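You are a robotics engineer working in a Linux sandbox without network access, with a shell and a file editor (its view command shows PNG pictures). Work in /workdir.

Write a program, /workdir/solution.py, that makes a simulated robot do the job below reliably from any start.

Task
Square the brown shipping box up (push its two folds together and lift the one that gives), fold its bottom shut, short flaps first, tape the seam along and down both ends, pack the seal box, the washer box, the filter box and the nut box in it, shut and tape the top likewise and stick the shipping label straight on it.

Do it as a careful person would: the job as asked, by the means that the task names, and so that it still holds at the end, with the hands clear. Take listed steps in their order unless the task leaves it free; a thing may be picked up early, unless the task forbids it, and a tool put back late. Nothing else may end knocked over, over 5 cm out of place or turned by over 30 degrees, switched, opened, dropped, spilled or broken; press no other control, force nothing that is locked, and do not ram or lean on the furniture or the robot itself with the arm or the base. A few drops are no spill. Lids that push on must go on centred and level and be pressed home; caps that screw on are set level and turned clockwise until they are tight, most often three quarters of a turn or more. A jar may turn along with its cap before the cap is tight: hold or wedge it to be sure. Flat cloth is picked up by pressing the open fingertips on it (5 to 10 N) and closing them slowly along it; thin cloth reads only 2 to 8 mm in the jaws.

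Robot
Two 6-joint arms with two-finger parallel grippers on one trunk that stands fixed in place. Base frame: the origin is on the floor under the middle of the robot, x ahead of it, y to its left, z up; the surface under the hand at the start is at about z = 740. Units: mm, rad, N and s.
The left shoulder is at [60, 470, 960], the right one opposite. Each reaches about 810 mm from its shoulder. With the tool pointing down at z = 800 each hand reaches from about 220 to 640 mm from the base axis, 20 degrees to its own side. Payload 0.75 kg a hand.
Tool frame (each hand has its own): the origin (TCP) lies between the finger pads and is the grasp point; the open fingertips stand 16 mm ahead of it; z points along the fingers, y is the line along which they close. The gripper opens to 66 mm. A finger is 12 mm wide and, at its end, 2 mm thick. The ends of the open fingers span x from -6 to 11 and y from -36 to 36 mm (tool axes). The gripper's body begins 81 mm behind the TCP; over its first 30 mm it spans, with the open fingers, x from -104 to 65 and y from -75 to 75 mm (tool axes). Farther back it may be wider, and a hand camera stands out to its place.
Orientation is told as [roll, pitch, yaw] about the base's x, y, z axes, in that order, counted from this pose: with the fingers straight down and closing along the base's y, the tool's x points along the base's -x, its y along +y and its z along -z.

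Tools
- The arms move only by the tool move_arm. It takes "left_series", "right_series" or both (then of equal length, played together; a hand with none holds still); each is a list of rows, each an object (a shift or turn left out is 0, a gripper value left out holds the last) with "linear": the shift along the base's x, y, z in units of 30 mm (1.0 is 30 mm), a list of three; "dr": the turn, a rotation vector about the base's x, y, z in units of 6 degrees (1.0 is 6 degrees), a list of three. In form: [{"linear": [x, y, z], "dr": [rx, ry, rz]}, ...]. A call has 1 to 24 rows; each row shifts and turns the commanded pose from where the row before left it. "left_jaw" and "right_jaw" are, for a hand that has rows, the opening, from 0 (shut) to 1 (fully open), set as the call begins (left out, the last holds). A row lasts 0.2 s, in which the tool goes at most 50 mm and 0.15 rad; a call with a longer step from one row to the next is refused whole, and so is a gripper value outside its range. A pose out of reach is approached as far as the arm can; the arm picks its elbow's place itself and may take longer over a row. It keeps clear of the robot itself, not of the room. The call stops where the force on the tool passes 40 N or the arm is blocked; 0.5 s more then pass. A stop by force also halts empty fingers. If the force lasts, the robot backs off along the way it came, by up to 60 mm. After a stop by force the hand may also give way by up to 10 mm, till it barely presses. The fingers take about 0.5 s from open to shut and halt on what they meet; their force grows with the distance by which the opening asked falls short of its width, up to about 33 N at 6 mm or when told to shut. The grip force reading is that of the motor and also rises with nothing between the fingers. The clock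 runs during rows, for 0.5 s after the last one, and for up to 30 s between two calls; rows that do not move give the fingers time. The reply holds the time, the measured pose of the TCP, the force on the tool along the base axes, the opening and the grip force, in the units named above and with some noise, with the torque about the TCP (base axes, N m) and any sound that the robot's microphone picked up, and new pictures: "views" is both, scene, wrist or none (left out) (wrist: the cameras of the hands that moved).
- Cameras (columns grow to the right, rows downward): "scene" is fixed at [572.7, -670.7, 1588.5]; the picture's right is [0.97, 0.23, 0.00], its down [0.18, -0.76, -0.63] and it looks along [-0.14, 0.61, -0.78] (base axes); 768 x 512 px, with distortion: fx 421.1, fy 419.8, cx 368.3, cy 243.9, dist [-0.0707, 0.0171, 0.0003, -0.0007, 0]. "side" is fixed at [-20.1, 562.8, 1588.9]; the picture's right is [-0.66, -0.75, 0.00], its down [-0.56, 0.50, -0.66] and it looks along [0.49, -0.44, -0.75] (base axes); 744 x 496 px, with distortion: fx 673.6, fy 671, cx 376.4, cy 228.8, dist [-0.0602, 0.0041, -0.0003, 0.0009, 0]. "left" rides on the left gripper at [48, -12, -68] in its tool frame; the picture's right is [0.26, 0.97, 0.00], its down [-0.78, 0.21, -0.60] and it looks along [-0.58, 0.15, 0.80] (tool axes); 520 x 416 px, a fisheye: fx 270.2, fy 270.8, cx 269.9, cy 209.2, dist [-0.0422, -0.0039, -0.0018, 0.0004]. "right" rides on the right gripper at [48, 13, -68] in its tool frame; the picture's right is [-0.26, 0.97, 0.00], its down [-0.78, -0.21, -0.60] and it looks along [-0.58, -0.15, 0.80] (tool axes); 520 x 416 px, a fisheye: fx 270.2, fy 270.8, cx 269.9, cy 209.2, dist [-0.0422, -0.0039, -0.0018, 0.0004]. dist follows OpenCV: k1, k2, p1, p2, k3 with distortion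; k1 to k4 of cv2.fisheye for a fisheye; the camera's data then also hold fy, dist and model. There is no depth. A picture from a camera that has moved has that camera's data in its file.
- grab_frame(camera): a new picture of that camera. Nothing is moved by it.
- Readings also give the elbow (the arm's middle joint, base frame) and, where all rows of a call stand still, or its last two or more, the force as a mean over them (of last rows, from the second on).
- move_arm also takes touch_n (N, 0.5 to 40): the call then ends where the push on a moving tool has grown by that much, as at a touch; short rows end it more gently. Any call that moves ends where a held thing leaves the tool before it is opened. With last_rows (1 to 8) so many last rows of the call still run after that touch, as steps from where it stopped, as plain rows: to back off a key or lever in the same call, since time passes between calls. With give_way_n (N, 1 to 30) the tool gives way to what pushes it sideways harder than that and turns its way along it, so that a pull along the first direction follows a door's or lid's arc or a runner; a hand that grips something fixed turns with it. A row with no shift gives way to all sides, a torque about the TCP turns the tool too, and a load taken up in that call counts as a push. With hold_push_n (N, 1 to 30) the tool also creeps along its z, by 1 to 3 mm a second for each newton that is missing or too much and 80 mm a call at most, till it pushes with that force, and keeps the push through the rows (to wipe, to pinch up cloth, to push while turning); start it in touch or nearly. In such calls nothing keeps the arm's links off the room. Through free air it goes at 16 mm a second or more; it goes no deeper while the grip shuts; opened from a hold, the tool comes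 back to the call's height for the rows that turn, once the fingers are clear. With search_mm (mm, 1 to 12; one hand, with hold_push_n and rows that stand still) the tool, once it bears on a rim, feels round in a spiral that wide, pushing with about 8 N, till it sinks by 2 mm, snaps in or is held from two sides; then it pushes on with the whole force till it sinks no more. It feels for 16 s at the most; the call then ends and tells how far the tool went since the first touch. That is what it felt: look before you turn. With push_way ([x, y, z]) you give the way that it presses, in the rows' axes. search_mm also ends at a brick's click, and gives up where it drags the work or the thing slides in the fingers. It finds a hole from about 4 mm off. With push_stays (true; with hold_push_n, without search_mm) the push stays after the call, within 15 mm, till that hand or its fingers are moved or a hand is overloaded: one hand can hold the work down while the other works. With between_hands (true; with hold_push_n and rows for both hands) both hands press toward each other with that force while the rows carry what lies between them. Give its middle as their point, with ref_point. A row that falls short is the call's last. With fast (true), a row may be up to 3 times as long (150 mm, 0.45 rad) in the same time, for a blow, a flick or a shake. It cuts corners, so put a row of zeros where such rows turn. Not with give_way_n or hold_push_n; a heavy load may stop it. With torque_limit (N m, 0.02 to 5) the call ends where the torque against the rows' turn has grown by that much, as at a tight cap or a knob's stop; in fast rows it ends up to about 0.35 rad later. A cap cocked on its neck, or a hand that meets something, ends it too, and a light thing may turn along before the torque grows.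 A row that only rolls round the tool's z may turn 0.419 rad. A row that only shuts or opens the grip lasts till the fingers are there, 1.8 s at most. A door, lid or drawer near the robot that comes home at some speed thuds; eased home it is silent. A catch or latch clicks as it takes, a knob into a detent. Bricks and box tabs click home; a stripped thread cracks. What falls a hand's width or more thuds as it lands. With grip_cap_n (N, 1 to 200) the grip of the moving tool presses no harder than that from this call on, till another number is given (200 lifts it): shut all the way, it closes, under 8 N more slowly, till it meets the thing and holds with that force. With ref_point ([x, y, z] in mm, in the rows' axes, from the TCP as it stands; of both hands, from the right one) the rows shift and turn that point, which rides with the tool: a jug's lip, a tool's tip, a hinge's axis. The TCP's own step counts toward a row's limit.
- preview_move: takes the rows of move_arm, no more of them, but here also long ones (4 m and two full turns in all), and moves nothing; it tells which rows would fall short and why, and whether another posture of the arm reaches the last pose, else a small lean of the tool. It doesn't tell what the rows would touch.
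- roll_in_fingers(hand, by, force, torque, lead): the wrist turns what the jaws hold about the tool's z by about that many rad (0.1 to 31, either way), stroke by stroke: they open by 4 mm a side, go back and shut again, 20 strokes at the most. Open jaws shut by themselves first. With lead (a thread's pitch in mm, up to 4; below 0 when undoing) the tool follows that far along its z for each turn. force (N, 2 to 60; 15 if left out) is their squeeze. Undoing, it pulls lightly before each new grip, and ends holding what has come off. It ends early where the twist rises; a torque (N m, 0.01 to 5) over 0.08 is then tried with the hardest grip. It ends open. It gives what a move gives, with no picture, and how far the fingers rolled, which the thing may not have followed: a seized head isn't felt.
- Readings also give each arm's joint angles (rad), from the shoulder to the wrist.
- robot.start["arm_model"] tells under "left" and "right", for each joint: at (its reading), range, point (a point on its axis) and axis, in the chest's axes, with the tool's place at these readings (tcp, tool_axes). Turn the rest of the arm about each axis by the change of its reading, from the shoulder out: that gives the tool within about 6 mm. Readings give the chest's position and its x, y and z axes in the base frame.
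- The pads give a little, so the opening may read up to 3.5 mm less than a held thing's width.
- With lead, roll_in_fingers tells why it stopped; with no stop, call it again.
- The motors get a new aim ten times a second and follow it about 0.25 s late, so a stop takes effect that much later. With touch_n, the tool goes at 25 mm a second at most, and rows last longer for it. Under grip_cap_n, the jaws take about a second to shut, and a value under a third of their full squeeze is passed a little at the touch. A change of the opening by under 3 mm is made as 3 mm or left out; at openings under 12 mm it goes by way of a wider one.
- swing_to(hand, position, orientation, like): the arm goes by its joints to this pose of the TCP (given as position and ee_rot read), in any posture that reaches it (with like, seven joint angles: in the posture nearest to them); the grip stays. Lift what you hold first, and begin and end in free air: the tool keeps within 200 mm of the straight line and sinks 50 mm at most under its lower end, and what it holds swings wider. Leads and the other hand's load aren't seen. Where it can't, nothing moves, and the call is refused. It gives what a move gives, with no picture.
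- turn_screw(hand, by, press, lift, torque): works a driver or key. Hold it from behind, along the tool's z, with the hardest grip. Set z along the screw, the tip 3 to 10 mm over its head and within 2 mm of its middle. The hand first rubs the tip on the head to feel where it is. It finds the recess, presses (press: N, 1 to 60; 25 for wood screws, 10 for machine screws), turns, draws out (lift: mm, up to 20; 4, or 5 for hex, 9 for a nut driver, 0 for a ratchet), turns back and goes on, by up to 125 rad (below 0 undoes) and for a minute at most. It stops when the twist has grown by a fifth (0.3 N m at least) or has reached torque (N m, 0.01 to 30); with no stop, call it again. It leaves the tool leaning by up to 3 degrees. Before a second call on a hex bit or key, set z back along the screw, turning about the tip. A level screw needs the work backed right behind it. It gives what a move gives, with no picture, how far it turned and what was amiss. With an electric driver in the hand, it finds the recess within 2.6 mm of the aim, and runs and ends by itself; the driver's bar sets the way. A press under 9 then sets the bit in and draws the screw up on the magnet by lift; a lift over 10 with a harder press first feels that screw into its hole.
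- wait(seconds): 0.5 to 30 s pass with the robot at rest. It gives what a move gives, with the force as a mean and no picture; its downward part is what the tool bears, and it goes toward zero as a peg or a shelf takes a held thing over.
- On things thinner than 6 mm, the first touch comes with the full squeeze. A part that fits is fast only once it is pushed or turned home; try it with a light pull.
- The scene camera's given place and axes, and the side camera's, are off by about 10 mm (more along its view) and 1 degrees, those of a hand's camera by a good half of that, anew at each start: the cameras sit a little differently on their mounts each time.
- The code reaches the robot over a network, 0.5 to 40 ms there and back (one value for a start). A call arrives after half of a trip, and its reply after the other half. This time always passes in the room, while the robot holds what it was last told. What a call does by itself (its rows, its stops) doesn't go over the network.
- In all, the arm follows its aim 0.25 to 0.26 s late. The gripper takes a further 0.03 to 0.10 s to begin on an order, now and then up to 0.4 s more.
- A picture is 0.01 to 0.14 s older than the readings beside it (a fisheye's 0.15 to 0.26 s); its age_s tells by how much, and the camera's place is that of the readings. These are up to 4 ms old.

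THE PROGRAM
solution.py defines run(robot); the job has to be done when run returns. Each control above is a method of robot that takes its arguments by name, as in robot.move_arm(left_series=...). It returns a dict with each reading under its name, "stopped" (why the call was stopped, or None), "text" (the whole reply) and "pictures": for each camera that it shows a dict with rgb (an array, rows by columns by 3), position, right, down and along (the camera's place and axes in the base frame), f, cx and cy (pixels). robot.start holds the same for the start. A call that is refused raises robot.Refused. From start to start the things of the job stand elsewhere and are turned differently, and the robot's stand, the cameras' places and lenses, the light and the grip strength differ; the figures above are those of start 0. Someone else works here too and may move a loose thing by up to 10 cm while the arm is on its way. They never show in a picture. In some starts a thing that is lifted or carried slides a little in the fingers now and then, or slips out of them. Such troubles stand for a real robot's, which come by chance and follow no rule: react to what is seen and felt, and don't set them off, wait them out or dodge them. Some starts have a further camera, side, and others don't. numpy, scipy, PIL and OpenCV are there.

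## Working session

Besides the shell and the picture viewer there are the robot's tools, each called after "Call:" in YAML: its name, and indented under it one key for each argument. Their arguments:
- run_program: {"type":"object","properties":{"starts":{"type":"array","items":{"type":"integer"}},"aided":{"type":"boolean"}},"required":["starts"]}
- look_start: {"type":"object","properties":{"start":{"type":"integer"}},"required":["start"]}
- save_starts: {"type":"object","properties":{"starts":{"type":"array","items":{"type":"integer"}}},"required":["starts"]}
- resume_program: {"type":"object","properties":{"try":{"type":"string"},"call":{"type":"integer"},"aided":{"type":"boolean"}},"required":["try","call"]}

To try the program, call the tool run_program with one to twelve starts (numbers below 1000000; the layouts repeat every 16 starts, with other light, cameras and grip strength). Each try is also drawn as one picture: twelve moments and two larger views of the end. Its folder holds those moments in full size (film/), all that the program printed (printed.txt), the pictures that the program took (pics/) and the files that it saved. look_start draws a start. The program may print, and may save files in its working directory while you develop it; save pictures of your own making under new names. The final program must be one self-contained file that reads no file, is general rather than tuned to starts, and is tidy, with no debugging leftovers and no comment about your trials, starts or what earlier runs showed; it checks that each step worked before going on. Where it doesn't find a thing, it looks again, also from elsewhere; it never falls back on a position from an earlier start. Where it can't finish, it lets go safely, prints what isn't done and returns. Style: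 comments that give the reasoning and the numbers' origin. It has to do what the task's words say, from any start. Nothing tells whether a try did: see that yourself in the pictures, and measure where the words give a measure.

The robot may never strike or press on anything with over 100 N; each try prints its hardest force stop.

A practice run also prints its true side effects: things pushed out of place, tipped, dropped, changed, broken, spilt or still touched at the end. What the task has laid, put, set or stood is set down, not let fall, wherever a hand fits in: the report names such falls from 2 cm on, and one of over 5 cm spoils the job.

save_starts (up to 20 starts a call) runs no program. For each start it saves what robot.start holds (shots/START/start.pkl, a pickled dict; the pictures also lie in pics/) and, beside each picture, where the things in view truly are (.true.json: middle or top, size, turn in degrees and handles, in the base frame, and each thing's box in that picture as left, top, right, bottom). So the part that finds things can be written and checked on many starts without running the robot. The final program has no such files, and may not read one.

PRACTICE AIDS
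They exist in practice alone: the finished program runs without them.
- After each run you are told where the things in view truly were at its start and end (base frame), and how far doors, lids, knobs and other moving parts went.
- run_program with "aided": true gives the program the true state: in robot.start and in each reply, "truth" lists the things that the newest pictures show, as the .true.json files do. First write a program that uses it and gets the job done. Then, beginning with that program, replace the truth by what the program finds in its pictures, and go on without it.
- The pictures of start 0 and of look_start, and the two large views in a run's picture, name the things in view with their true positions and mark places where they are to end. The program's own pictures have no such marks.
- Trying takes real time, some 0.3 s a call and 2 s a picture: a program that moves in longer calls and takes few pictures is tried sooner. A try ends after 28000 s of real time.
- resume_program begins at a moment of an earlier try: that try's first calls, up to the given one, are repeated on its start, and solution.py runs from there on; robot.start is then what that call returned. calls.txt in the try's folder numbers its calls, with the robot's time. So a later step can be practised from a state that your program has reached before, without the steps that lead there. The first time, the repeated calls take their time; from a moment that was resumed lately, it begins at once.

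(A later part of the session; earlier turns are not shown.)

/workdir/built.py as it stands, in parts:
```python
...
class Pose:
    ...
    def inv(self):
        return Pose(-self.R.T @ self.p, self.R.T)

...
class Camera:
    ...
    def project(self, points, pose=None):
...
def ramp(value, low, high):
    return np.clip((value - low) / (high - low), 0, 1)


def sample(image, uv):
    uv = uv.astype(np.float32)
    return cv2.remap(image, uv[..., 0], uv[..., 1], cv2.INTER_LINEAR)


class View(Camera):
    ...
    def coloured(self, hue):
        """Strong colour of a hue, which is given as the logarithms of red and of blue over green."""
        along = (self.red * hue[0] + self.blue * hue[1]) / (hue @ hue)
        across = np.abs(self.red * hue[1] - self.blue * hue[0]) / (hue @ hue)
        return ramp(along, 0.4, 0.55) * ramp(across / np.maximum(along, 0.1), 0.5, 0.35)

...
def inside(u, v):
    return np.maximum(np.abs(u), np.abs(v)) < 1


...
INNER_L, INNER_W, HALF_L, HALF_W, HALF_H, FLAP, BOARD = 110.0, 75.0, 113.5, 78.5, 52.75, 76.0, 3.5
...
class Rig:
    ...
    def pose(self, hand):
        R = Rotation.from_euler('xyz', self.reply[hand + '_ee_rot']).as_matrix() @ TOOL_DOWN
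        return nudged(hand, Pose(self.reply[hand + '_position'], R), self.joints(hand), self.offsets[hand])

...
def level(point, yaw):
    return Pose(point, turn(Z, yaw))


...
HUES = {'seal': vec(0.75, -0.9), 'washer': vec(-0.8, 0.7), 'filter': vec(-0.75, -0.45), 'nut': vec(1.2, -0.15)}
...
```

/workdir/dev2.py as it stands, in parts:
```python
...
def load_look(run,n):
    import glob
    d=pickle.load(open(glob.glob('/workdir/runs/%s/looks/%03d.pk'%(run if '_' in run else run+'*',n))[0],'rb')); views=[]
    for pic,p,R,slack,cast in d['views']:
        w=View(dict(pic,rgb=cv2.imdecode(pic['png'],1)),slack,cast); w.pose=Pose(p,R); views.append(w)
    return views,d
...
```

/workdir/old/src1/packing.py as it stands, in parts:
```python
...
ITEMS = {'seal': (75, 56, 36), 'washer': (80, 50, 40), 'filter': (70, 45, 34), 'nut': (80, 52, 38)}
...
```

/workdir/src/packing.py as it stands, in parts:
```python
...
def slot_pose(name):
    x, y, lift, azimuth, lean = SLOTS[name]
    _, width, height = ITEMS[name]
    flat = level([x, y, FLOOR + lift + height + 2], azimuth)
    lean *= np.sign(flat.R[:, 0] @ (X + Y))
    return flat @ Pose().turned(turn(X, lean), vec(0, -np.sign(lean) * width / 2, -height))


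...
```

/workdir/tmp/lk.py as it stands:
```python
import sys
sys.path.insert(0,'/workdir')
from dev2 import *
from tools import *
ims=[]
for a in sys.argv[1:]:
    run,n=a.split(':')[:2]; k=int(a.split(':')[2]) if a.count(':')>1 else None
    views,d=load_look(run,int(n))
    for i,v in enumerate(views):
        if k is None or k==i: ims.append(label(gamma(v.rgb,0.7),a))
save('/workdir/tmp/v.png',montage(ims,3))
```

View /workdir/tmp/v.png

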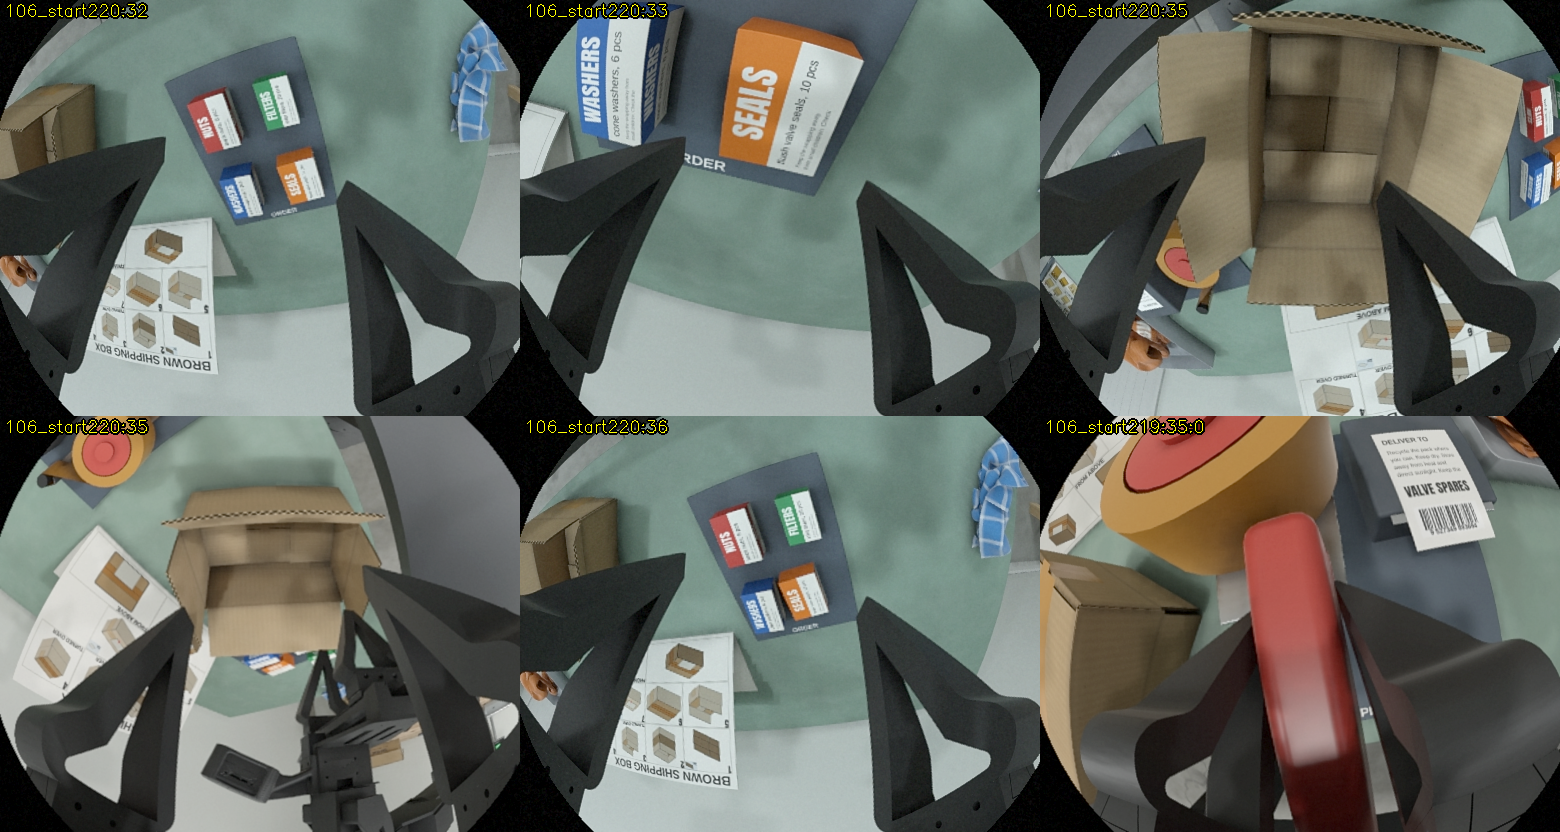

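```bash
cd /workdir; ./py tmp/lk.py 106_start223:37 106_start223:38 106_start223:39 106_start223:55 106_start223:58; ./ck 106_start223; sed -n '345,400p' runs/106_start223/calls.txt | tr '\n' ';'; cat src/boxwork.py; cat src/geo.py
```

```text
106_start223 survey@1 square_box@28 stand_up@98 fold1@115 tape1@200 turn_over@279 pack@320 fold2@573 tape2@666 stick_label@748 end@830
345 523.8 s move_arm;346 524.6 s move_arm;347 525.3 s move_arm;348 526.6 s move_arm;349 527.4 s move_arm;350 529.3 s move_arm;351 530.0 s move_arm;352 531.0 s wait;353 531.0 s grab_frame;354 532.4 s move_arm;355 537.6 s move_arm;356 539.5 s move_arm;357 540.2 s move_arm;358 540.9 s move_arm;359 542.7 s move_arm;360 543.4 s move_arm;361 544.1 s move_arm;362 545.2 s move_arm;363 546.7 s move_arm;364 548.9 s move_arm;365 550.8 s move_arm;366 551.8 s wait;367 551.8 s grab_frame;368 551.9 s grab_frame;369 553.9 s move_arm;370 554.9 s wait;371 554.9 s grab_frame;372 555.0 s grab_frame;373 558.1 s move_arm;374 559.1 s wait;375 559.2 s grab_frame;376 562.5 s move_arm;377 564.0 s move_arm;378 564.7 s move_arm;379 565.5 s move_arm;380 566.2 s move_arm;381 567.2 s wait;382 567.2 s grab_frame;383 568.8 s move_arm;384 569.5 s move_arm;385 570.3 s move_arm;386 571.0 s move_arm;387 572.4 s move_arm;388 573.1 s move_arm;389 573.8 s move_arm;390 574.5 s move_arm;391 576.8 s move_arm;392 577.6 s move_arm;393 578.6 s wait;394 578.6 s grab_frame;395 580.0 s move_arm;396 581.3 s move_arm;397 584.9 s move_arm;398 586.3 s move_arm;399 587.6 s move_arm;400 589.7 s move_arm;from motion import *


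class Trouble(Exception):
    """A step that cannot be finished."""


def hand_axes(azimuth, dip, roll=0.0):
    return tool_axes(heading(azimuth, dip), heading(azimuth + 90)) @ turn(Z, roll)


def azimuth_of(direction):
    return np.degrees(np.arctan2(direction[1], direction[0]))


def level(point, yaw):
    return Pose(point, turn(Z, yaw))


def touching(point, normal, R, width=0.0):
    """Tool pose whose fingertips, `width` apart, just touch the plane through `point` with this outward normal."""
    reach = 6 * abs(R[:, 0] @ normal) + (2 + width / 2) * abs(R[:, 1] @ normal)
    return tip_pose(point + normal * reach, R, (2, 0, 16))


def apart(a, b):
    """Distance (mm) and angle (degrees) between two poses."""
    return np.linalg.norm(a.p - b.p), np.degrees(np.linalg.norm(rotvec(a.R @ b.R.T)))


def first_in_reach(hand, poses):
    """The first pose that leaves the arm 10 mm of reach and its joints 2 degrees, or else the last one."""
    for pose in poses:
        q, spare = joints_for(hand, pose)
        if spare > 10 and np.all(np.abs(q - (JOINT_HIGH + JOINT_LOW) / 2) < (JOINT_HIGH - JOINT_LOW) / 2 - 0.035):
            break
    return pose


def park(rig, *hands):
    """Out of the other hand's way, higher than anything on the table."""
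    for _ in range(3):
        with suppress(Snag):
            return rig.travel(**{h: Pose([320, 400 * SIDE[h], 1100], hand_axes(-20 * SIDE[h], 75)) for h in hands})


def withdraw(rig, height):
    """After a snag: lets go of any flap, and takes both hands straight up."""
    rig.anchor(*HANDS)
    for _ in range(3):
        with suppress(Snag):
            rig.move(jaws={h: max(rig.width(h), 20) for h in HANDS}, rest=2, grip_cap_n=200)
            rig.move(**{h: rig.aim[h] @ Pose(-15 * Z) for h in HANDS}, step=10)
            rig.rise(height, *HANDS)
            return
import numpy as np
import cv2
from scipy.spatial.transform import Rotation

X, Y, Z = np.eye(3)
TOOL_DOWN = np.diag([-1.0, 1.0, -1.0])


def vec(*values):
    return np.array(values, float)


def unit(v):
    v = np.asarray(v, float)
    return v / np.linalg.norm(v)


def turn(axis, degrees):
    return Rotation.from_rotvec(unit(axis) * np.radians(degrees)).as_matrix()


def rotvec(R):
    return Rotation.from_matrix(R).as_rotvec()


def from_rotvec(v):
    return Rotation.from_rotvec(v).as_matrix()


def tool_axes(z, y):
    """Tool orientation whose fingers point along z and close as nearly along y as they can."""
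    z = unit(z)
    y = unit(np.asarray(y, float) - z * (np.asarray(y, float) @ z))
    return np.column_stack([np.cross(y, z), y, z])


def heading(azimuth, dip=0.0):
    """Unit vector at an azimuth from x and a dip below the horizontal, in degrees."""
    a, d = np.radians(azimuth), np.radians(dip)
    return vec(np.cos(a) * np.cos(d), np.sin(a) * np.cos(d), -np.sin(d))


class Pose:
    def __init__(self, p=(0, 0, 0), R=None):
        self.p = np.array(p, float)
        self.R = np.eye(3) if R is None else np.array(R, float)

    def __matmul__(self, other):
        if isinstance(other, Pose):
            return Pose(self.R @ other.p + self.p, self.R @ other.R)
        return np.asarray(other, float) @ self.R.T + self.p

    def inv(self):
        return Pose(-self.R.T @ self.p, self.R.T)

    def shifted(self, d):
        return Pose(self.p + d, self.R)

    def turned(self, R, about):
        return Pose(about + R @ (self.p - about), R @ self.R)

    def towards(self, other, s):
        return Pose(self.p + s * (other.p - self.p), from_rotvec(s * rotvec(other.R @ self.R.T)) @ self.R)


class Camera:
    def __init__(self, pic):
        self.rgb = pic.get('rgb')
        R = np.column_stack([pic['right'], pic['down'], pic['along']]).astype(float)
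        self.pose = Pose(pic['position'], Rotation.from_matrix(R).as_matrix())
        self.f = vec(pic['f'], pic.get('fy', pic['f']))
        self.c = vec(pic['cx'], pic['cy'])
        self.k = np.array(pic.get('dist', [0] * 5), float)
        self.fisheye = pic.get('model') == 'fisheye'

    def project(self, points, pose=None):
        pose = pose or self.pose
        q = (np.asarray(points, float) - pose.p) @ pose.R
        k = self.k
        if self.fisheye:
            r = np.hypot(q[..., 0], q[..., 1]) + 1e-9
            t = np.minimum(np.arctan2(r, q[..., 2]), 1.6)
            t2 = t * t
            d = q[..., :2] * (t * (1 + t2 * (k[0] + t2 * (k[1] + t2 * (k[2] + t2 * k[3])))) / r)[..., None]
        else:
            n = np.clip(q[..., :2] / np.maximum(q[..., 2:], 1e-3), -1.6, 1.6)
            x, y = n[..., 0], n[..., 1]
            r2 = x * x + y * y
            g = 1 + r2 * (k[0] + r2 * (k[1] + r2 * k[4]))
            d = np.stack([x * g + 2 * k[2] * x * y + k[3] * (r2 + 2 * x * x),
                          y * g + k[2] * (r2 + 2 * y * y) + 2 * k[3] * x * y], -1)
        return d * self.f + self.c

    def rays(self, pixels, pose=None):
        px = np.asarray(pixels, float).reshape(-1, 1, 2)
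        K = np.array([[self.f[0], 0, self.c[0]], [0, self.f[1], self.c[1]], [0, 0, 1]])
        n = (cv2.fisheye.undistortPoints(px, K, self.k[:4]) if self.fisheye
             else cv2.undistortPoints(px, K, self.k)).reshape(-1, 2)
        d = np.column_stack([n, np.ones(len(n))]) @ (pose or self.pose).R.T
        return d / np.linalg.norm(d, axis=1, keepdims=True)

    def on_level(self, pixels, z):
        d = self.rays(pixels)
        return self.pose.p + d * ((z - self.pose.p[2]) / d[:, 2])[:, None]

    def resample(self, points):
        uv = self.project(points).astype(np.float32)
        return cv2.remap(self.rgb, uv[..., 0], uv[..., 1], cv2.INTER_LINEAR)


UPPER_ARM, ELBOW_KINK, FOREARM, HAND = 305.94, np.arctan2(60, 300), 300.0, 199.7
SHOULDER = {'left': vec(60, 470, 960), 'right': vec(60, -470, 960)}
SIDE = {'left': 1.0, 'right': -1.0}


def joints_for(hand, pose, bent=1):
    """The six joint angles of a pose (elbow up, wrist bent down for 1, up for -1), and the reach to spare."""
    w = pose.p - HAND * pose.R[:, 2] - SHOULDER[hand]
    az = np.arctan2(w[1], w[0])
    r, d = np.hypot(w[0], w[1]), np.linalg.norm(w)
    bend = np.arccos(np.clip((d * d - UPPER_ARM ** 2 - FOREARM ** 2) / (2 * UPPER_ARM * FOREARM), -1, 1))
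    upper = np.arctan2(r, w[2]) - np.arctan2(FOREARM * np.sin(bend), UPPER_ARM + FOREARM * np.cos(bend))
    M = (from_rotvec(Z * az) @ from_rotvec(Y * (upper + bend))).T @ pose.R
    s = -SIDE[hand]
    q = vec(s * az, upper - ELBOW_KINK, bend + ELBOW_KINK, s * np.arctan2(bent * M[1, 2], bent * M[0, 2]),
            bent * np.arccos(np.clip(M[2, 2], -1, 1)), s * np.arctan2(bent * M[2, 1], -bent * M[2, 0]))
    return q, UPPER_ARM + FOREARM - d


def wrap(a):
    return (a + np.pi) % (2 * np.pi) - np.pi


def forward(hand, q):
    """Tool pose of six joint angles, with the joints' axes and a point on each."""
    s = -SIDE[hand]
    R1 = from_rotvec(Z * s * q[0])
    elbow = SHOULDER[hand] + R1 @ from_rotvec(Y * (q[1] + ELBOW_KINK)) @ (Z * UPPER_ARM)
    R3 = R1 @ from_rotvec(Y * (q[1] + q[2]))
    wrist = elbow + R3[:, 2] * FOREARM
    R4 = R3 @ from_rotvec(Z * s * q[3])
    R = R4 @ from_rotvec(Y * q[4]) @ from_rotvec(Z * s * q[5])
    axes = np.array([Z * s, R1[:, 1], R1[:, 1], R3[:, 2] * s, R4[:, 1], R[:, 2] * s])
    points = np.array([SHOULDER[hand], SHOULDER[hand], elbow, wrist, wrist, wrist])
    return Pose(wrist + HAND * R[:, 2], R), axes, points


def jacobian(hand, q):
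    """Columns: the TCP's shift (m) and turn (rad) for each joint."""
    pose, axes, points = forward(hand, q)
    return np.vstack([np.cross(axes, pose.p - points).T / 1000, axes.T])


JOINT_LOW, JOINT_HIGH = vec(-3.05, -1.815, 0.035, -3.05, -1.83, -3.05), vec(3.05, 1.222, 3.107, 3.05, 2.2, 3.05)
```

View /workdir/tmp/v.png

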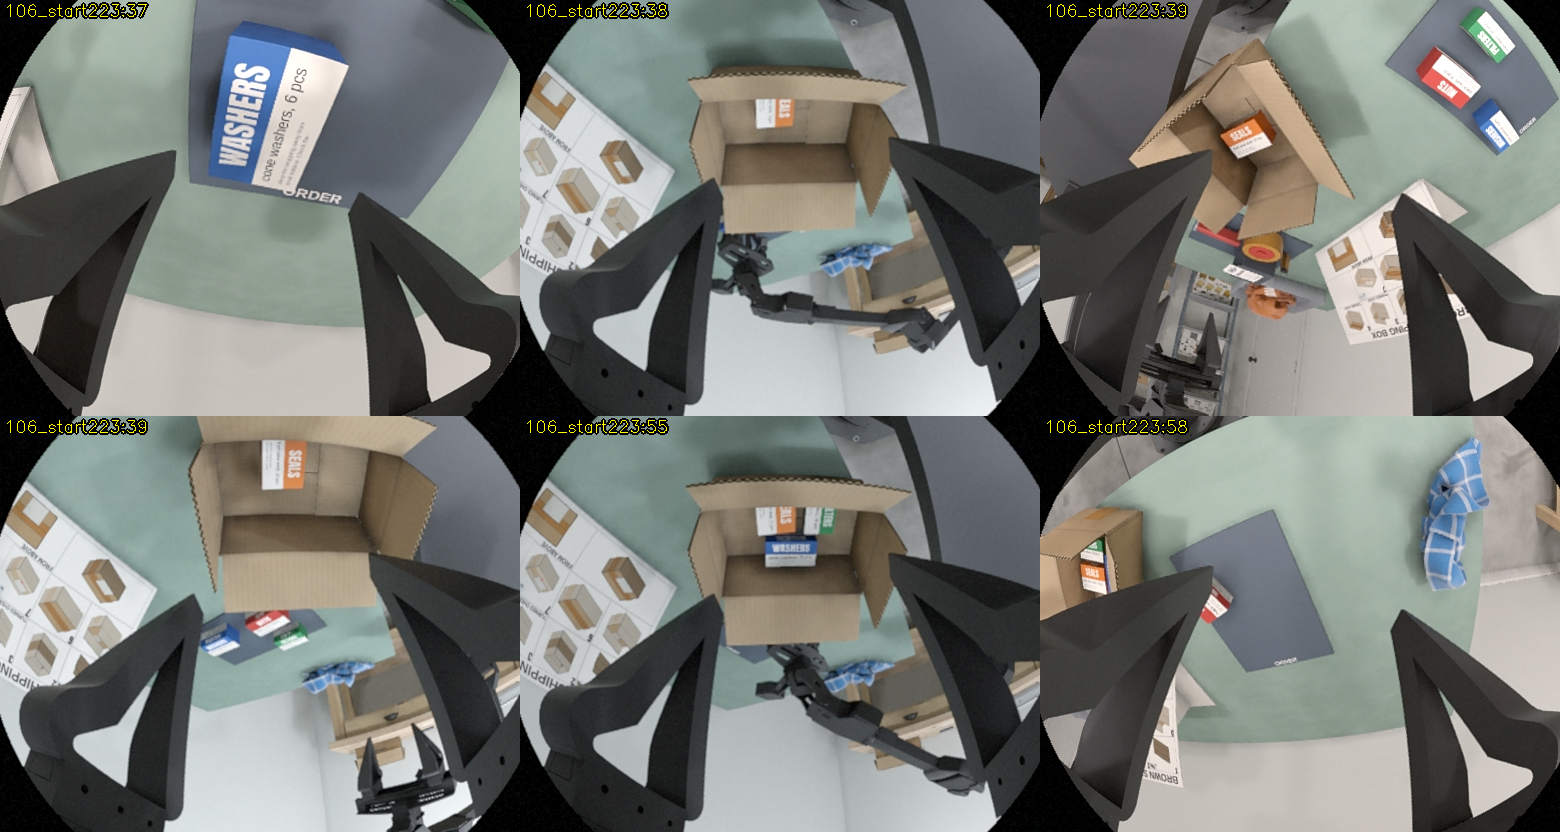

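```bash
cd /workdir; cat > tmp/hue.py <<'E'
import sys,glob,re
sys.path.insert(0,'/workdir')
from dev2 import *
from packing import *
for run in sorted(glob.glob('runs/106*')):
    L=open(run+'/log.txt').read().split('=== pack')[1].split('=== fold2')[0].split('\n'); out=[]
    for i,l in enumerate(L):
        if l.startswith('area'):
            n=int(re.search(r'see#(\d+)',L[i-2]).group(1))+1; t=[float(v) for v in re.findall(r'-?[\d.]+',L[i-1])]
            top=level(t[:3],t[3]); views,d=load_look(run.split('/')[1],n); row=[]
            for name in ITEMS:
                x, y = np.meshgrid(np.arange(-105, 106, 2.0), np.arange(-70, 71, 2.0))
                points = np.stack([x, y, np.full_like(x, slot_pose(name).p[2])], -1); best=[]
                for lo in ((0.4,0.62,0.72) if name=='seal' else (0.4,)):
                    a=[]
                    for view in views:
                        eye = top.inv() @ view.pose.p
                        rim = points + (eye - points) * points[..., 2:] / (points[..., 2:] - eye[2])
                        through = inside(rim[..., 0] / INNER_L, rim[..., 1] / INNER_W); hue=HUES[name]
                        along = (view.red * hue[0] + view.blue * hue[1]) / (hue @ hue)
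                        m=view.coloured(hue)*ramp(along,lo,lo+0.15 if lo>0.4 else 0.41)
                        a.append(4*(sample(m,view.project(top@points))*through).sum())
                    best.append('%.0f'%max(a))
                row.append('/'.join(best))
            out.append(' '.join(row))
    print(run[5:],' | '.join(out))
E
./py tmp/hue.py; cat src/turning.py src/main.py src/head.txt
```

```text
106_start208 7155/1263/1006 0 0 7 | 3267/989/710 570 0 15 | 2224/1068/828 783 987 24 | 1836/281/218 447 718 1638
106_start210 4923/1306/1063 0 0 17 | 2847/1181/862 992 0 14 | 2540/1277/1040 1036 1105 29 | 1918/600/468 884 432 1686
106_start211 5159/1594/1445 0 0 22 | 2841/1082/394 890 0 9 | 2395/1550/1251 954 1085 16 | 1477/1/0 445 992 1838
106_start212 5209/1450/1285 0 0 17 | 3835/1319/724 834 0 9 | 3048/1542/1328 849 933 5 | 1524/5/0 487 757 1822
106_start214 4942/1326/1192 0 0 0 | 3219/1252/1011 854 0 1 | 2385/1380/1179 969 965 0 | 1373/1/0 488 716 1824
106_start215 5339/1487/1345 0 0 0 | 3910/1228/807 719 0 2 | 3088/1409/1132 841 846 3 | 1534/0/0 486 551 1558
106_start216 5365/1392/1196 0 0 0 | 3309/1152/433 817 0 0 | 2708/1500/1265 892 1014 0 | 2297/38/2 567 857 1803
106_start219 4703/1397/1254 0 0 0 | 2727/1275/769 949 0 2 | 2554/1492/1328 1131 993 4 | 1480/0/0 672 787 1825
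106_start220 2670/0/0 0 0 0 | 1272/6/0 974 0 0 | 816/0/0 995 1147 0 | 994/23/3 855 1146 1306
106_start221 5140/1144/698 0 0 0 | 6238/728/402 0 0 3 | 3859/813/499 684 0 20 | 3207/1128/821 496 986 11 | 3046/446/328 454 613 1595
106_start222 5751/1541/1370 0 0 0 | 3761/1223/574 891 0 1 | 2821/1543/1334 878 944 0 | 1565/4/0 561 848 1864
106_start223 5068/1446/1190 0 0 16 | 5664/1349/717 0 0 10 | 2293/1337/761 956 0 2 | 2004/1574/1392 1203 1106 7 | 1890/1271/841 1085 1100 38 | 471/0/0 803 979 1788
from taping import *

PACKING_SPOT = vec(385, 25)
# By the panels' areas the centre of weight lies 11 mm from the middle, towards the open end. Held there, the box turns
# with the fingertips; a centimetre off, its weight would swing it round.
PIVOT = 12.0
# The pivot's height over the table with the box on its flaps, on its end and on its bottom.
PIVOT_HEIGHTS = (127 - PIVOT, HALF_L, HALF_H + PIVOT)


def resting_box(corner):
    """Values: x and y of the pivot, yaw, and the number of quarter turns made from bottom up."""
    body = box_slabs(vec(corner), np.full((1, 4), 90.0), np.zeros((1, 4)))
    body.p = body.p + PIVOT * Z
    return lambda v: body.moved(np.column_stack([v[:, :2], TABLE + np.interp(v[:, 3], range(3), PIVOT_HEIGHTS)]),
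                                turns(Z, v[:, 2]) @ turns(-Y, 90 * v[:, 3]))


def pivot_pose(hand, done, share, gap=0.0):
    """Shut fingertips on a long wall (level axes at the pivot), rolled with the box through a share of the quarter turn
    that follows `done` others. The hands lean just enough to keep the grippers above the table and the small boxes;
    leaning more, the tips lose their hold. The right hand begins its second turn 35 degrees ahead, since at a roll of
    about 180 degrees its camera mount hangs as low as the handle of the tape gun."""
    quarters = done + share
    if hand == 'left':
        R = hand_axes(-84, 26 + quarters, 130 + 95 * quarters)
    else:
        R = hand_axes(102, 12.5 + quarters, 252 - 93 * quarters - 35 * done)
    return tip_pose(SIDE[hand] * (HALF_W + 1 + gap) * Y, R, TIP)


def quarter_turn(rig, state, goal):
    """Both hands pinch the box between their fingertips, lift it, roll it a quarter turn and set it down. One pinch
    does not last through half a turn."""
    done = round(state[3])
    start, end = (level([*v[:2], TABLE + PIVOT_HEIGHTS[round(v[3])]], v[2]) for v in (state, goal))
    trim = {h: np.zeros(3) for h in HANDS}

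    def on_the_way(share):
        # The corners sweep 161 mm round the pivot at the open end and 131 mm at the other, and pass 2 cm over the table.
        height = np.interp(4 * share, range(5), ((150, 178, 178, 165, 130), (135, 150, 150, 135, 95))[done])
        return Pose([*start.towards(end, share).p[:2], TABLE + height], start.towards(end, min(1, 2 * share)).R), share

    def carry(frames, step):
        frame, share = frames[-1]
        across = frame.R[:, 1]
        rig.move(**{h: [rig.loaded(h, f @ pivot_pose(h, done, s), (-SIDE[h] * 11 * across, TIP)).shifted(trim[h])
                        for f, s in frames] for h in HANDS}, step=step)
        lag = {h: frame @ pivot_pose(h, done, share) @ TIP - rig.pose(h) @ TIP for h in HANDS}
        rig.note('s %.2f' % share, frame.R.T @ lag['left'], frame.R.T @ lag['right'], rig.rolled(frame))
        if (lag['left'] - lag['right']) @ across > 15:
            raise Snag('the box is not between the fingertips')
        for h in HANDS:
            trim[h] += 0.6 * (lag[h] + across * ((sum(lag.values()) / 2 - lag[h]) @ across))

    rig.travel(left=(start @ pivot_pose('left', done, 0, 50)).shifted(120 * Z),
               right=(start @ pivot_pose('right', done, 0, 60)).shifted(170 * Z), jaws={h: 0 for h in HANDS})
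    rig.move(**{h: (start @ pivot_pose(h, done, 0, 28)).shifted(15 * Z) for h in HANDS})
    rig.reach(**{h: start @ pivot_pose(h, done, 0, 6) for h in HANDS}, within=2)
    carry([(start, 0)], 6)
    for first, last in ((0, 0), (0, 0.5), (0.5, 0.75), (0.75, 1)):
        carry([on_the_way(s) for s in np.linspace(first, last, 5)[1:]], 12)
    carry([(end, 1)], 6)
    rig.move(**{h: (end @ pivot_pose(h, done, 1, 18)).shifted(12 * Z) for h in HANDS}, step=6)
    rig.move(**{h: (end @ pivot_pose(h, done, 1, 45)).shifted(70 * Z) for h in HANDS})


def see_turned(rig, corner, guesses):
    """Either way up the box has the same outline; the tape tells which side is on top."""
    def examine(views):
        return locate(views, [view.cardboard() for view in views], resting_box(corner), guesses, [25, 25, 8, 0], [130, 130, 35, 0])

    rig.rise(TABLE + 2 * HALF_L + 50, *HANDS)
    state = sight(rig, HANDS, vec(*guesses[0][:2], TABLE + 150), examine, 'the box').x
    if state[3] != 1:
        state[3] = 0 if taped(rig.views, level([*state[:2], TABLE + 127 + HALF_H], state[2]), SEAM).mean() > 0.5 else 2
    return state


def turn_over(job):
    rig, box = job.rig, job.box
    state = vec(*box.top.p[:2], azimuth_of(box.top.R[:, 0]), 0)
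    # On its end the box stands 15 mm nearer, which keeps its flaps off the instruction board.
    goals = vec(*(job.spot + PACKING_SPOT) / 2 - [15, 0], SPOT_YAW, 1), vec(*PACKING_SPOT, SPOT_YAW, 2)
    for _ in range(6):
        goal = goals[round(state[3])]
        try:
            quarter_turn(rig, state, goal)
        except Snag:
            withdraw(rig, TABLE + 2 * HALF_L + 50)
        state = see_turned(rig, box.corner, [goal, state])
        if state[3] == 2:
            job.box = Box(level([*state[:2], TABLE + 2 * HALF_H], state[2]), 180 - box.corner, np.zeros(4), 90)
            return
    raise Trouble('the box could not be turned over')


def inner_pose(hand, angle):
    """Shut fingertips on the inner face of the long flap on that hand's side."""
    out = SIDE[hand] * Y
    up, normal = flap_axes(out, angle)
    R = hand_axes(-3, 58) if hand == 'left' else hand_axes(92, 62)
    return touching(hinge_of(out) + 58 * up - BOARD / 2 * normal, -normal, R)


def splay_flaps(job):
    """Both long flaps are pushed outward at once, so the box stays where it is. From 80 degrees they return to 45."""
    rig, top, rests = job.rig, job.box.top, {'left': job.box.far, 'right': job.box.near}
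    start = {h: top @ inner_pose(h, min(rests[h], 0) + 12) for h in HANDS}
    rig.travel(**{h: above(top, p).shifted(SIDE[h] * 20 * top.R[:, 1]) for h, p in start.items()}, jaws={h: 0 for h in HANDS})
    rig.reach(**{h: p.shifted(40 * Z) for h, p in start.items()})
    rig.reach(**start, step=10)
    rig.move(**{h: [rig.loaded(h, top @ inner_pose(h, a), (top.R @ flap_axes(SIDE[h] * Y, a)[1]
                                                         * crease_force(5 - a, -rests[h], 8), TIP))
                    for a in np.linspace(min(rests[h], 0) + 5, -80, 12)] for h in HANDS}, step=8)
    rig.note('splayed')
    rig.wait(2)
    rig.move(**{h: [top @ inner_pose(h, a) for a in (-70, -50, -30)] + [(top @ inner_pose(h, -10)).shifted(60 * Z)]
                for h in HANDS}, step=12)


def open_wide(job):
    """The left hand only gets down into the box if that stands near it, with the long flaps spread."""
    for _ in range(6):
        astray = off_spot(job.box, PACKING_SPOT, 25, 8)
        if not astray and max(job.box.near, job.box.far) < -32:
            return
        try:
            if astray:
                drag_box(job, PACKING_SPOT)
            else:
                splay_flaps(job)
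        except Snag:
            withdraw(job.rig, job.box.top.p[2] + 115)
        see_box(job, job.box.flaps if astray else [0, 0, -45, -45])
    raise Trouble('the box could not be made ready for packing')
from labelling import *


class Job:
    """What is known of the things on the table."""

    def __init__(self, rig):
        self.rig = rig
        self.lying = self.box = self.spot = None
        # Where the gun was seen last, where it belongs, and where it was left (None while it is in use).
        self.gun = self.home = self.idle = None


STEPS = (('find the box and the tape gun', survey), ('square the box up', square_box), ('stand it bottom up', stand_up),
         ('fold the bottom shut', fold_flaps), ('tape the bottom', tape_seam), ('turn the box over', turn_over),
         ('pack the four small boxes', pack), ('fold the top shut', fold_flaps), ('tape the top', tape_seam),
         ('stick the label on', stick_label))


def clear_hands(job):
    with suppress(Snag, Trouble, job.rig.robot.Refused):
        if job.home and not job.idle:
            stow_gun(job)
    with suppress(Snag, job.rig.robot.Refused):
        withdraw(job.rig, TABLE + 300)
        park(job.rig, *HANDS)


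def run(robot):
    job = Job(Rig(robot))
    for k, (_, step) in enumerate(STEPS):
        try:
            step(job)
        except (Snag, Trouble, robot.Refused) as why:
            print('Stopped: %s. Not done: %s.' % (why, '; '.join(words for words, _ in STEPS[k:])))
            break
    clear_hands(job)
"""Squares up, shuts, tapes, packs and labels a shipping box with two soft arms and their hand cameras."""
from contextlib import suppress

import cv2
import numpy as np
from scipy.optimize import least_squares
from scipy.spatial.transform import Rotation
```

```bash
cd /workdir; cat src/squaring.py src/closing.py
```

```text
from seeing import *

SPOT_YAW = -32.0
# The corner angle from which the shut fingers fit under the leaning end wall.
AJAR = 32


def survey(job):
    rig = job.rig
    for _ in range(3):
        job.lying = calibrate(rig, find_flat_box(rig))
        if job.lying is not None:
            break
    else:
        raise Trouble('the cameras could not be calibrated')
    edge = find_table_edge(rig)
    job.gun = job.idle = see_gun(rig, Pose([590, -380, TABLE + 35]), 400)
    job.spot = vec(np.clip(edge + 130, 380, 415), max(-45, job.gun.p[1] + 256))


def flat_press(frame, height):
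    return {h: frame @ tip_pose(vec(-30, y, height), hand_axes(-SIDE[h] * 48, 77), TIP) for h, y in (('left', 50), ('right', -190))}


def slide_flat(rig, flat, goal):
    """Both hands press their open fingertips on the flat box, which grips them better than the table, and move it."""
    start, end = lying_frame(flat), lying_frame(goal)
    # A half open box is pressed flat again on the way down.
    rig.travel(**flat_press(start, 80 + 2 * INNER_W * np.sin(np.radians(flat[4]))))
    rig.reach(**flat_press(start, 30))
    drag = 4 * capped(end.p - start.p, 10) / 10
    for frame, force in ((start, -5 * Z), (end, drag - 5 * Z)):
        rig.move(**{h: rig.loaded(h, p, (force, TIP)) for h, p in flat_press(frame, 12).items()}, step=8)
    rig.move(**flat_press(end, 25), step=8)
    rig.anchor(*HANDS)
    rig.rise(TABLE + 120, *HANDS)


def flat_goal(job):
    """The nearest place where both fingertips find table beside the flat box and the right hand clears the gun."""
    x, y, z, yaw, corner = job.lying
    y = max(min(y, 110), job.gun.p[1] + np.interp(job.gun.p[0], [560, 600], [452, 432]))
    return vec(np.clip(x, 472, 478), y, z, np.clip(yaw, -3, 2), min(corner, 12))


def place_flat(job):
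    for _ in range(4):
        job.lying = see_lying_box(job.rig, job.lying)
        goal = flat_goal(job)
        job.rig.note('flat', job.lying, goal)
        if np.all(np.abs(goal - job.lying) < [8, 8, 1, 3, 1]):
            return
        slide_flat(job.rig, job.lying, goal)
    job.lying = see_lying_box(job.rig, job.lying)


def spatula(point, azimuth, dip, width):
    """The hand with one finger above the other and the lower fingertip at `point`."""
    R = tool_axes(heading(azimuth, dip), heading(azimuth, dip - 90))
    return tip_pose(point, R, (3, -max(2, width / 2 + 1), 16))


def clamp_pose(frame, x, z):
    return frame @ spatula(vec(x, -20, z), -4, 45, 0)


def wedge_pose(frame, y, z):
    return frame @ spatula(vec(-75, y, z), 95, 63, 66)


def lifting_pose(frame, angle, shut):
    """The right fingertip on the end wall, which turns up about the fold between the two lower panels."""
    a = np.radians(angle)
    radius = 125 if shut else np.interp(angle, [0, 30, 80], [145, 144, 138])
    point = vec(np.interp(angle, [10, 60], [-75, -40]), -INNER_L - radius * np.cos(a) - 3 * np.sin(a),
                2 + radius * np.sin(a) - 3 * min(0, np.cos(a)))
    azimuth, dip = np.interp(angle, [60, 130], [95, 82]), np.interp(angle, [10, 50], [63, 47])
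    return first_in_reach('right', [frame @ spatula(point, azimuth - 1.5 * k, dip - k, 0 if shut else 66) for k in range(14)])


def close_look(job, hand):
    """The lying box as this hand's own camera sees it from where it is, which takes the arm's last errors out."""
    views = job.rig.look(hand)
    fit = Fit(views, [views[0].cardboard()], lying_box, job.lying, [10, 10, 4, 3, 0], reaches=(30, 20, 12, 6, 4, 3))
    job.rig.seen('the lying box ' + hand, views, fit)
    if fit.quality < 0.45:
        raise Snag('the box is not where it was')
    return lying_frame(fit.x)


def press_down(rig, hand, pose, force):
    """Presses the fingertip on what lies at `pose`; returns how much higher it has come to rest."""
    rig.move(**{hand: rig.loaded(hand, pose, (-force * Z, TIP)).shifted(-3 * Z)}, step=4)
    return rig.pose(hand).p[2] - pose.p[2]


def clamp_flap(job):
    """The lower long flap stands out 4 mm from under the short flap above it. The left fingertip comes in at the
    height of the gap between the two until it nudges the box, and presses on that ledge. Returns the height of the
    hand with the tip on the bare table."""
    rig = job.rig
    # In a box that has begun to open, the finger can go farther in under the short flap.
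    deeper = np.interp(job.lying[4], [5, 15], [0, 10])
    for height in (5.5, 7.0, 4.5):
        rig.reach(left=clamp_pose(lying_frame(job.lying), -146, 30))
        frame = close_look(job, 'left')
        rig.reach(left=clamp_pose(frame, -140, 10), step=10)
        frame = frame.shifted(press_down(rig, 'left', clamp_pose(frame, -140, 0), 4) * Z)
        rig.move(left=clamp_pose(frame, -140, 12), step=6)
        for x in (-134, -128, -122):
            rig.reach(left=clamp_pose(frame, x + deeper, height + deeper / 3), within=1.0, step=4)
        # Pressed harder, the thin fingertip digs into the board's edge and stays caught in it.
        rest = press_down(rig, 'left', clamp_pose(frame, deeper - 119.5, 0), 2.5)
        rig.note('  rest', frame.inv() @ (rig.pose('left') @ vec(3, -2, 16)))
        if 1.8 < rest < 6.5:
            return clamp_pose(frame, 0, 0).p[2]
        release_flap(rig, frame)
    raise Snag('the fingertip missed the flap')


def release_flap(rig, frame):
    rig.move(left=rig.pose('left').shifted(3 * Z), step=5)
    rig.move(left=rig.aim['left'].shifted(frame.R @ vec(-30, 0, 24)), step=10)
    rig.anchor('left')


def swing_wall(rig, frame, start, end, shut):
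    angles = np.linspace(start, end, int(abs(end - start) / 8) + 2)[1:]
    rig.move(right=[lifting_pose(frame, a, shut) for a in angles], step=12)


def strip_off(rig, frame, angle):
    """A box that has got away from the left fingertip may hang on the right one, caught between two flaps. It is laid
    down again and held flat while that finger is drawn out."""
    release_flap(rig, frame)
    swing_wall(rig, frame, angle, 4, False)
    rig.move(left=rig.aim['left'].shifted(150 * Z))
    rig.travel(left=flat_press(frame, 150)['left'], jaws={'left': 66})
    rig.move(left=rig.loaded('left', flat_press(frame, 12)['left'], (-8 * Z, TIP)), step=12)
    rig.move(right=[wedge_pose(frame, -295, 12), wedge_pose(frame, -295, 80)], step=12)
    rig.move(left=flat_press(frame, 100)['left'])


def lift_fold(job, floor):
    """The right finger's pad presses against the right fold, which lies 5 mm over the table, and carries it up."""
    rig = job.rig
    rig.reach(right=wedge_pose(lying_frame(job.lying), -285, 30))
    frame = close_look(job, 'right')
    rig.reach(right=wedge_pose(frame, -278, 10), step=10)
    frame = frame.shifted(press_down(rig, 'right', wedge_pose(frame, -278, 0), 6) * Z)
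    rig.move(right=wedge_pose(frame, -278, 8), step=6)
    for y in (-268, -257):
        rig.reach(right=wedge_pose(frame, y, 2.5), within=1.5, step=5)
    rig.note('  in', frame.inv() @ (rig.pose('right') @ vec(3, -34, 16)))
    for start, end in ((0, 30), (30, 65), (65, 82), (82, 100)):
        swing_wall(rig, frame, start, end, False)
        if rig.pose('left').p[2] < floor + 1.2:
            strip_off(rig, frame, end)
            raise Snag('the box has got away from the left fingertip')
    rig.wait(10)
    # The hand lets the wall spring back, to about half of its angle; leaving earlier would drag the box along.
    swing_wall(rig, frame, 100, 43, False)
    rig.move(right=[rig.aim['right'].shifted(frame.R @ vec(0, -25, z)) for z in (10, 60)], step=15)


def overfold(job, depth):
    """The creases spring back by about 45 degrees, so the shut fingertips lay the wall over by that much too far."""
    rig, frame, corner = job.rig, lying_frame(job.lying), job.lying[4]
    start = lifting_pose(frame, corner - 14, True)
    rig.travel(right=start.shifted(frame.R @ vec(0, -40, 60)), jaws={'right': 0})
    rig.reach(right=[start.shifted(frame.R @ vec(0, -25, 0)), start])
    swing_wall(rig, frame, corner - 14, depth, True)
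    rig.note('deep')
    rig.wait(20)
    swing_wall(rig, frame, depth, 60, True)


def see_corner(job, hands):
    job.rig.rise(TABLE + 220, *hands)
    job.lying = see_lying_box(job.rig, job.lying, hands)
    return job.lying[4]


def open_up(job):
    rig, depth = job.rig, 135
    if job.lying[4] > 90:
        return rig.wait(20)
    if job.lying[4] < AJAR or job.lying[4] < 60 and np.any(np.abs(flat_goal(job) - job.lying) > [50, 50, 1, 18, 1]):
        place_flat(job)
    frame = lying_frame(job.lying)
    rig.travel(left=clamp_pose(frame, -160, 130), right=wedge_pose(frame, -285, 170), jaws={'left': 0, 'right': 66})
    floor = clamp_flap(job)
    if job.lying[4] < AJAR:
        lift_fold(job, floor)
    for _ in range(3):
        if rig.pose('left').p[2] < floor + 1.2 or not AJAR <= see_corner(job, ['right']) < 86:
            break
        depth = 135 if job.lying[4] < 65 else min(150, depth + 91 - job.lying[4])
        overfold(job, depth)
    release_flap(rig, frame)


def square_box(job):
    for _ in range(5):
        try:
            open_up(job)
        except Snag:
            withdraw(job.rig, TABLE + 220)
        if 83 < see_corner(job, HANDS) < 103:
            return
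    raise Trouble('the box could not be squared up')


def lying_pose(values):
    """The lying box's middle and axes: x along it, y up, z away from the robot."""
    corner = np.radians(values[4])
    return lying_frame(values) @ Pose([0, -INNER_W * np.cos(corner), BOARD + INNER_W * np.sin(corner)], LYING)


def tip_up(job):
    """The left hand takes the upper long flap at the near end and stands the box on its far end, bottom up."""
    rig = job.rig
    box = lying_pose(job.lying)
    grip = Pose([25 - INNER_W * np.cos(np.radians(job.lying[4])), 76.75, -102], tool_axes(turn(Y, -25) @ Z, Y))
    way, swing = [], SPOT_YAW + 90 - job.lying[3]
    for s in np.linspace(0, 1, 10):
        R = turn(Z, s * swing) @ box.R @ turn(X, 90 * s)
        xy = box.p[:2] + (job.spot - box.p[:2]) * min(1, 1.5 * s)
        way.append(Pose([*xy, TABLE + 12 + 127 * abs(R[2, 2]) + HALF_W * abs(R[2, 1])], R) @ grip)
    park(rig, 'right')
    rig.travel(left=(box @ grip @ Pose(-70 * Z)).shifted(90 * Z), jaws={'left': 66})
    rig.reach(left=box @ grip @ Pose(-60 * Z))
    rig.reach(left=box @ grip, step=15)
    rig.move(jaws={'left': 0}, rest=4)
    rig.note('pinched', rig.width('left'))
    if rig.width('left') < 1:
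        raise Snag('the flap is not between the fingers')
    rig.move(left=way[0], step=10)
    rig.move(left=way[1:], step=20)
    rig.move(left=way[-1].shifted(-12 * Z), step=8, rest=2)
    rig.note('down')
    rig.move(jaws={'left': 50}, rest=3)
    rig.move(left=rig.aim['left'] @ Pose(-70 * Z), step=20)


def stand_up(job):
    """A box that has slid out of the fingers on the way has either come to stand or fallen back."""
    rig = job.rig
    job.box = Box(level([*job.spot, TABLE + 127 + HALF_H], SPOT_YAW), 180 - job.lying[4], np.zeros(4), 0)
    for _ in range(4):
        try:
            tip_up(job)
        except Snag:
            withdraw(rig, job.box.top.p[2] + 115)
        with suppress(Trouble):
            return see_box(job)
        see_corner(job, HANDS)
    raise Trouble('the box could not be stood up')
from squaring import *

LONG_HINGE, SHORT_HINGE = vec(0, 76.75, -1.75), vec(111.75, 0, -5.75)
# The long flaps are worked a little off the middle, towards the left arm, which has less reach to spare.
ALONG = -20.0


def hinge_of(out):
    return out * (abs(out[0]) * SHORT_HINGE[0] + abs(out[1]) * LONG_HINGE[1]) + Z * (SHORT_HINGE[2] if out[0] else LONG_HINGE[2])


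def flap_axes(out, angle):
    """Direction from hinge to edge, and outer normal, of a flap folded inward by `angle` (axes of the top)."""
    a = np.radians(angle)
    return np.cos(a) * Z - np.sin(a) * out, np.cos(a) * out + np.sin(a) * Z


def short_pose(hand, angle):
    """Shut fingertips on the outer face of the short flap on that hand's side. Both hands lean 15 degrees towards the
    right shoulder, which lifts the bulky end of the camera mount over the upright long flaps and spares the right arm's
    reach; the tips go 24 mm the other way, so that the grippers' racks pass between the long flaps."""
    if hand == 'left':
        R = turn(X, 15) @ hand_axes(0, np.interp(angle, [90, 150], [66, 82]), -90)
    else:
        R = turn(X, np.interp(angle, [20, 60], [25, 15])) @ hand_axes(180, np.interp(angle, [90, 150], [82, 86]), 90)
    out = -SIDE[hand] * X
    up, normal = flap_axes(out, angle)
    radius = np.interp(angle, [0, 50], [58, 46])
    return touching(hinge_of(out) + radius * up + BOARD / 2 * normal + 24 * Y, normal, R)


def long_pose(hand, angle):
    """Shut fingertips on the outer face of the long flap on that hand's side."""
    out = SIDE[hand] * Y
    R = hand_axes(5, 61) if hand == 'left' else hand_axes(95, 56)
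    up, normal = flap_axes(out, angle)
    radius = np.interp(angle, [30, 90], [62, 48])
    return touching(hinge_of(out) + ALONG * X + radius * up + BOARD / 2 * normal, normal, R)


def pinch_pose(hand, angle):
    """The hand astride the long flap on its side."""
    dip = np.interp(angle, [-25, -10], [55, 68]) if hand == 'left' else 85
    upright = Pose([ALONG - 3, SIDE[hand] * 76.75, 50], hand_axes(0, dip))
    return upright.turned(turn(X, SIDE[hand] * angle), hinge_of(SIDE[hand] * Y))


def back_stop(gap):
    return touching(vec(ALONG, -HALF_W - gap, -16), -Y, hand_axes(90, 57))


def crease_force(angle, rest, full):
    """A crease is elastic over the first 45 degrees and then yields at about the same moment."""
    return full * np.clip((angle - rest) / 35, 0, 1)


def above(top, pose):
    """The pose lifted until the fingertips clear the upright flaps."""
    return pose.shifted(max(0, top.p[2] + 115 - pose.p[2]) * Z)


def fold_short_flaps(job):
    """A crease keeps two thirds of a fold that is held for some seconds, so 152 degrees leave the flaps level."""
    rig, top, rests = job.rig, job.box.top, {'left': job.box.left, 'right': job.box.right}
    start = {h: top @ short_pose(h, rests[h] - 16) for h in HANDS}
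    rig.travel(**{h: above(top, p) for h, p in start.items()}, jaws={h: 0 for h in HANDS})
    rig.reach(**{h: p.shifted(35 * Z) for h, p in start.items()})
    rig.reach(**start, step=12)
    angles = {h: np.r_[np.linspace(rests[h] - 4, 152, 14), 152, 152] for h in HANDS}
    paths = {h: [top @ short_pose(h, a) for a in angles[h]] for h in HANDS}
    forces = {h: [-top.R @ flap_axes(-SIDE[h] * X, a)[1] * crease_force(a, rests[h], 7) for a in angles[h]] for h in HANDS}
    rig.push(paths, forces, limit=15)
    rig.note('deep')
    rig.wait(6)
    rig.move(**{h: [top @ short_pose(h, 120), top @ short_pose(h, 90), above(top, top @ short_pose(h, 90))]
                for h in HANDS}, step=15)


def pinch_flap(rig, hand, top, angle):
    pose = top @ pinch_pose(hand, angle)
    clear = pose.shifted(55 * top.R @ flap_axes(SIDE[hand] * Y, angle)[0])
    rig.travel(**{hand: above(top, clear)}, jaws={hand: 44})
    rig.reach(**{hand: clear})
    rig.reach(**{hand: pose}, step=15)
    rig.move(jaws={hand: 0}, rest=3, grip_cap_n=200)
    if rig.width(hand) < 1:
        raise Snag('the flap is not between the fingers')


def leave_flap(rig, hand, top, angle):
    rig.move(jaws={hand: 40}, rest=2)
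    rig.anchor(hand)
    clear = rig.aim[hand].shifted(55 * top.R @ flap_axes(SIDE[hand] * Y, angle)[0])
    rig.move(**{hand: [clear, above(top, clear)]}, step=20)


def off_spot(box, spot, distance, angle):
    return any(np.greater(apart(box.top, level([*spot, box.top.p[2]], SPOT_YAW)), (distance, angle)))


def drag_box(job, spot):
    """By the far flap, or by the near one if the box stands out of the left hand's reach."""
    rig, box = job.rig, job.box
    goal = level([*spot, box.top.p[2]], SPOT_YAW)
    near = joints_for('left', (box.top @ pinch_pose('left', box.far)).shifted(55 * Z))[1] > 0
    hand, other, angle = ('left', 'right', box.far) if near else ('right', 'left', box.near)
    park(rig, other)
    pinch_flap(rig, hand, box.top, angle)
    rig.reach(**{hand: goal @ pinch_pose(hand, angle)}, step=10)
    leave_flap(rig, hand, goal, angle)
    box.top = goal


def drag_to_spot(job):
    drag_box(job, job.spot)


def fold_near_flap(job):
    """The left hand holds the far flap. It gives by a centimetre, and the box with it, so the right hand follows."""
    rig, top, rest = job.rig, job.box.top, job.box.near
    pinch_flap(rig, 'left', top, job.box.far)
    hold, across = rig.pose('left'), top.R[:, 1]
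    start = top @ long_pose('right', rest - 14)
    beside = start.shifted(-across * np.interp(rest, [-30, 0], [30, 5]))
    rig.travel(right=above(top, beside), jaws={'right': 0})
    rig.reach(right=[beside, start], step=20)
    angle, shift = rest - 8, 0.0
    for _ in range(16):
        to = min(90, angle + 15)
        force = -top.R @ flap_axes(-Y, to)[1] * crease_force(to, rest, 9)
        rig.move(right=rig.loaded('right', (top @ long_pose('right', to)).shifted(shift * across), (force, TIP)),
                 left=rig.loaded('left', hold, (-across * (force @ across), np.zeros(3))), step=8)
        shift = (rig.pose('left').p - hold.p) @ across
        _, y, z = top.inv() @ (rig.pose('right') @ TIP) - hinge_of(-Y) - shift * Y
        angle = np.degrees(np.arctan2(y, z) + np.arcsin(min(1, 6 / np.hypot(y, z))))
        if to == 90:
            break
    rig.note('near down')
    rig.wait(2)
    rig.move(right=[(top @ long_pose('right', a)).shifted(shift * across) for a in (70, 45, 20)]
             + [(top @ back_stop(30)).shifted(70 * Z)], left=hold, step=15)
    leave_flap(rig, 'left', top, job.box.far)


def fold_far_flap(job):
    """The right hand, which is stiff that way, backs the near wall."""
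    rig, top, rest = job.rig, job.box.top, job.box.far
    start = top @ long_pose('left', rest - 16)
    beside = start.shifted(top.R[:, 1] * np.interp(rest, [-30, 0], [25, 5]))
    rig.travel(left=above(top, beside), right=above(top, top @ back_stop(25)), jaws={'left': 0, 'right': 60})
    rig.reach(left=[beside, start], right=[(top @ back_stop(25)).shifted(30 * Z), top @ back_stop(15)], step=20)
    rig.move(right=top @ back_stop(-3), step=6)
    angles = np.r_[np.arange(rest - 4, 85, 11), 90, 90, 90]
    rig.push({'left': [top @ long_pose('left', a) for a in angles]},
             {'left': [-top.R @ flap_axes(Y, a)[1] * crease_force(a, rest, 8) for a in angles]}, limit=15, every=1)
    rig.note('far down')
    rig.wait(2)
    rig.move(left=[top @ long_pose('left', a) for a in (75, 55, 35)] + [(top @ long_pose('left', 25)).shifted(40 * Z)], step=15)
    rig.move(right=(top @ back_stop(50)).shifted(70 * Z))


def fold_flaps(job):
    """Short flaps first. The long ones spring back to about 50 degrees, from where one hand can press both down."""
    for _ in range(12):
        box = job.box
        expected = box.flaps.copy()
        if off_spot(box, job.spot, 14, 5) and max(box.near, box.far) < 20:
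            step = drag_to_spot
        elif min(box.left, box.right) < 78 and max(box.near, box.far) < 20:
            step, expected[:2] = fold_short_flaps, 90
        elif box.near < 38:
            step, expected[2] = fold_near_flap, 50
        elif box.far < 38:
            step, expected[3] = fold_far_flap, 50
        else:
            return
        job.rig.note('-- ' + step.__name__, '')
        try:
            step(job)
        except Snag:
            withdraw(job.rig, box.top.p[2] + 115)
        see_box(job, expected)
    raise Trouble('the flaps could not be folded')
```

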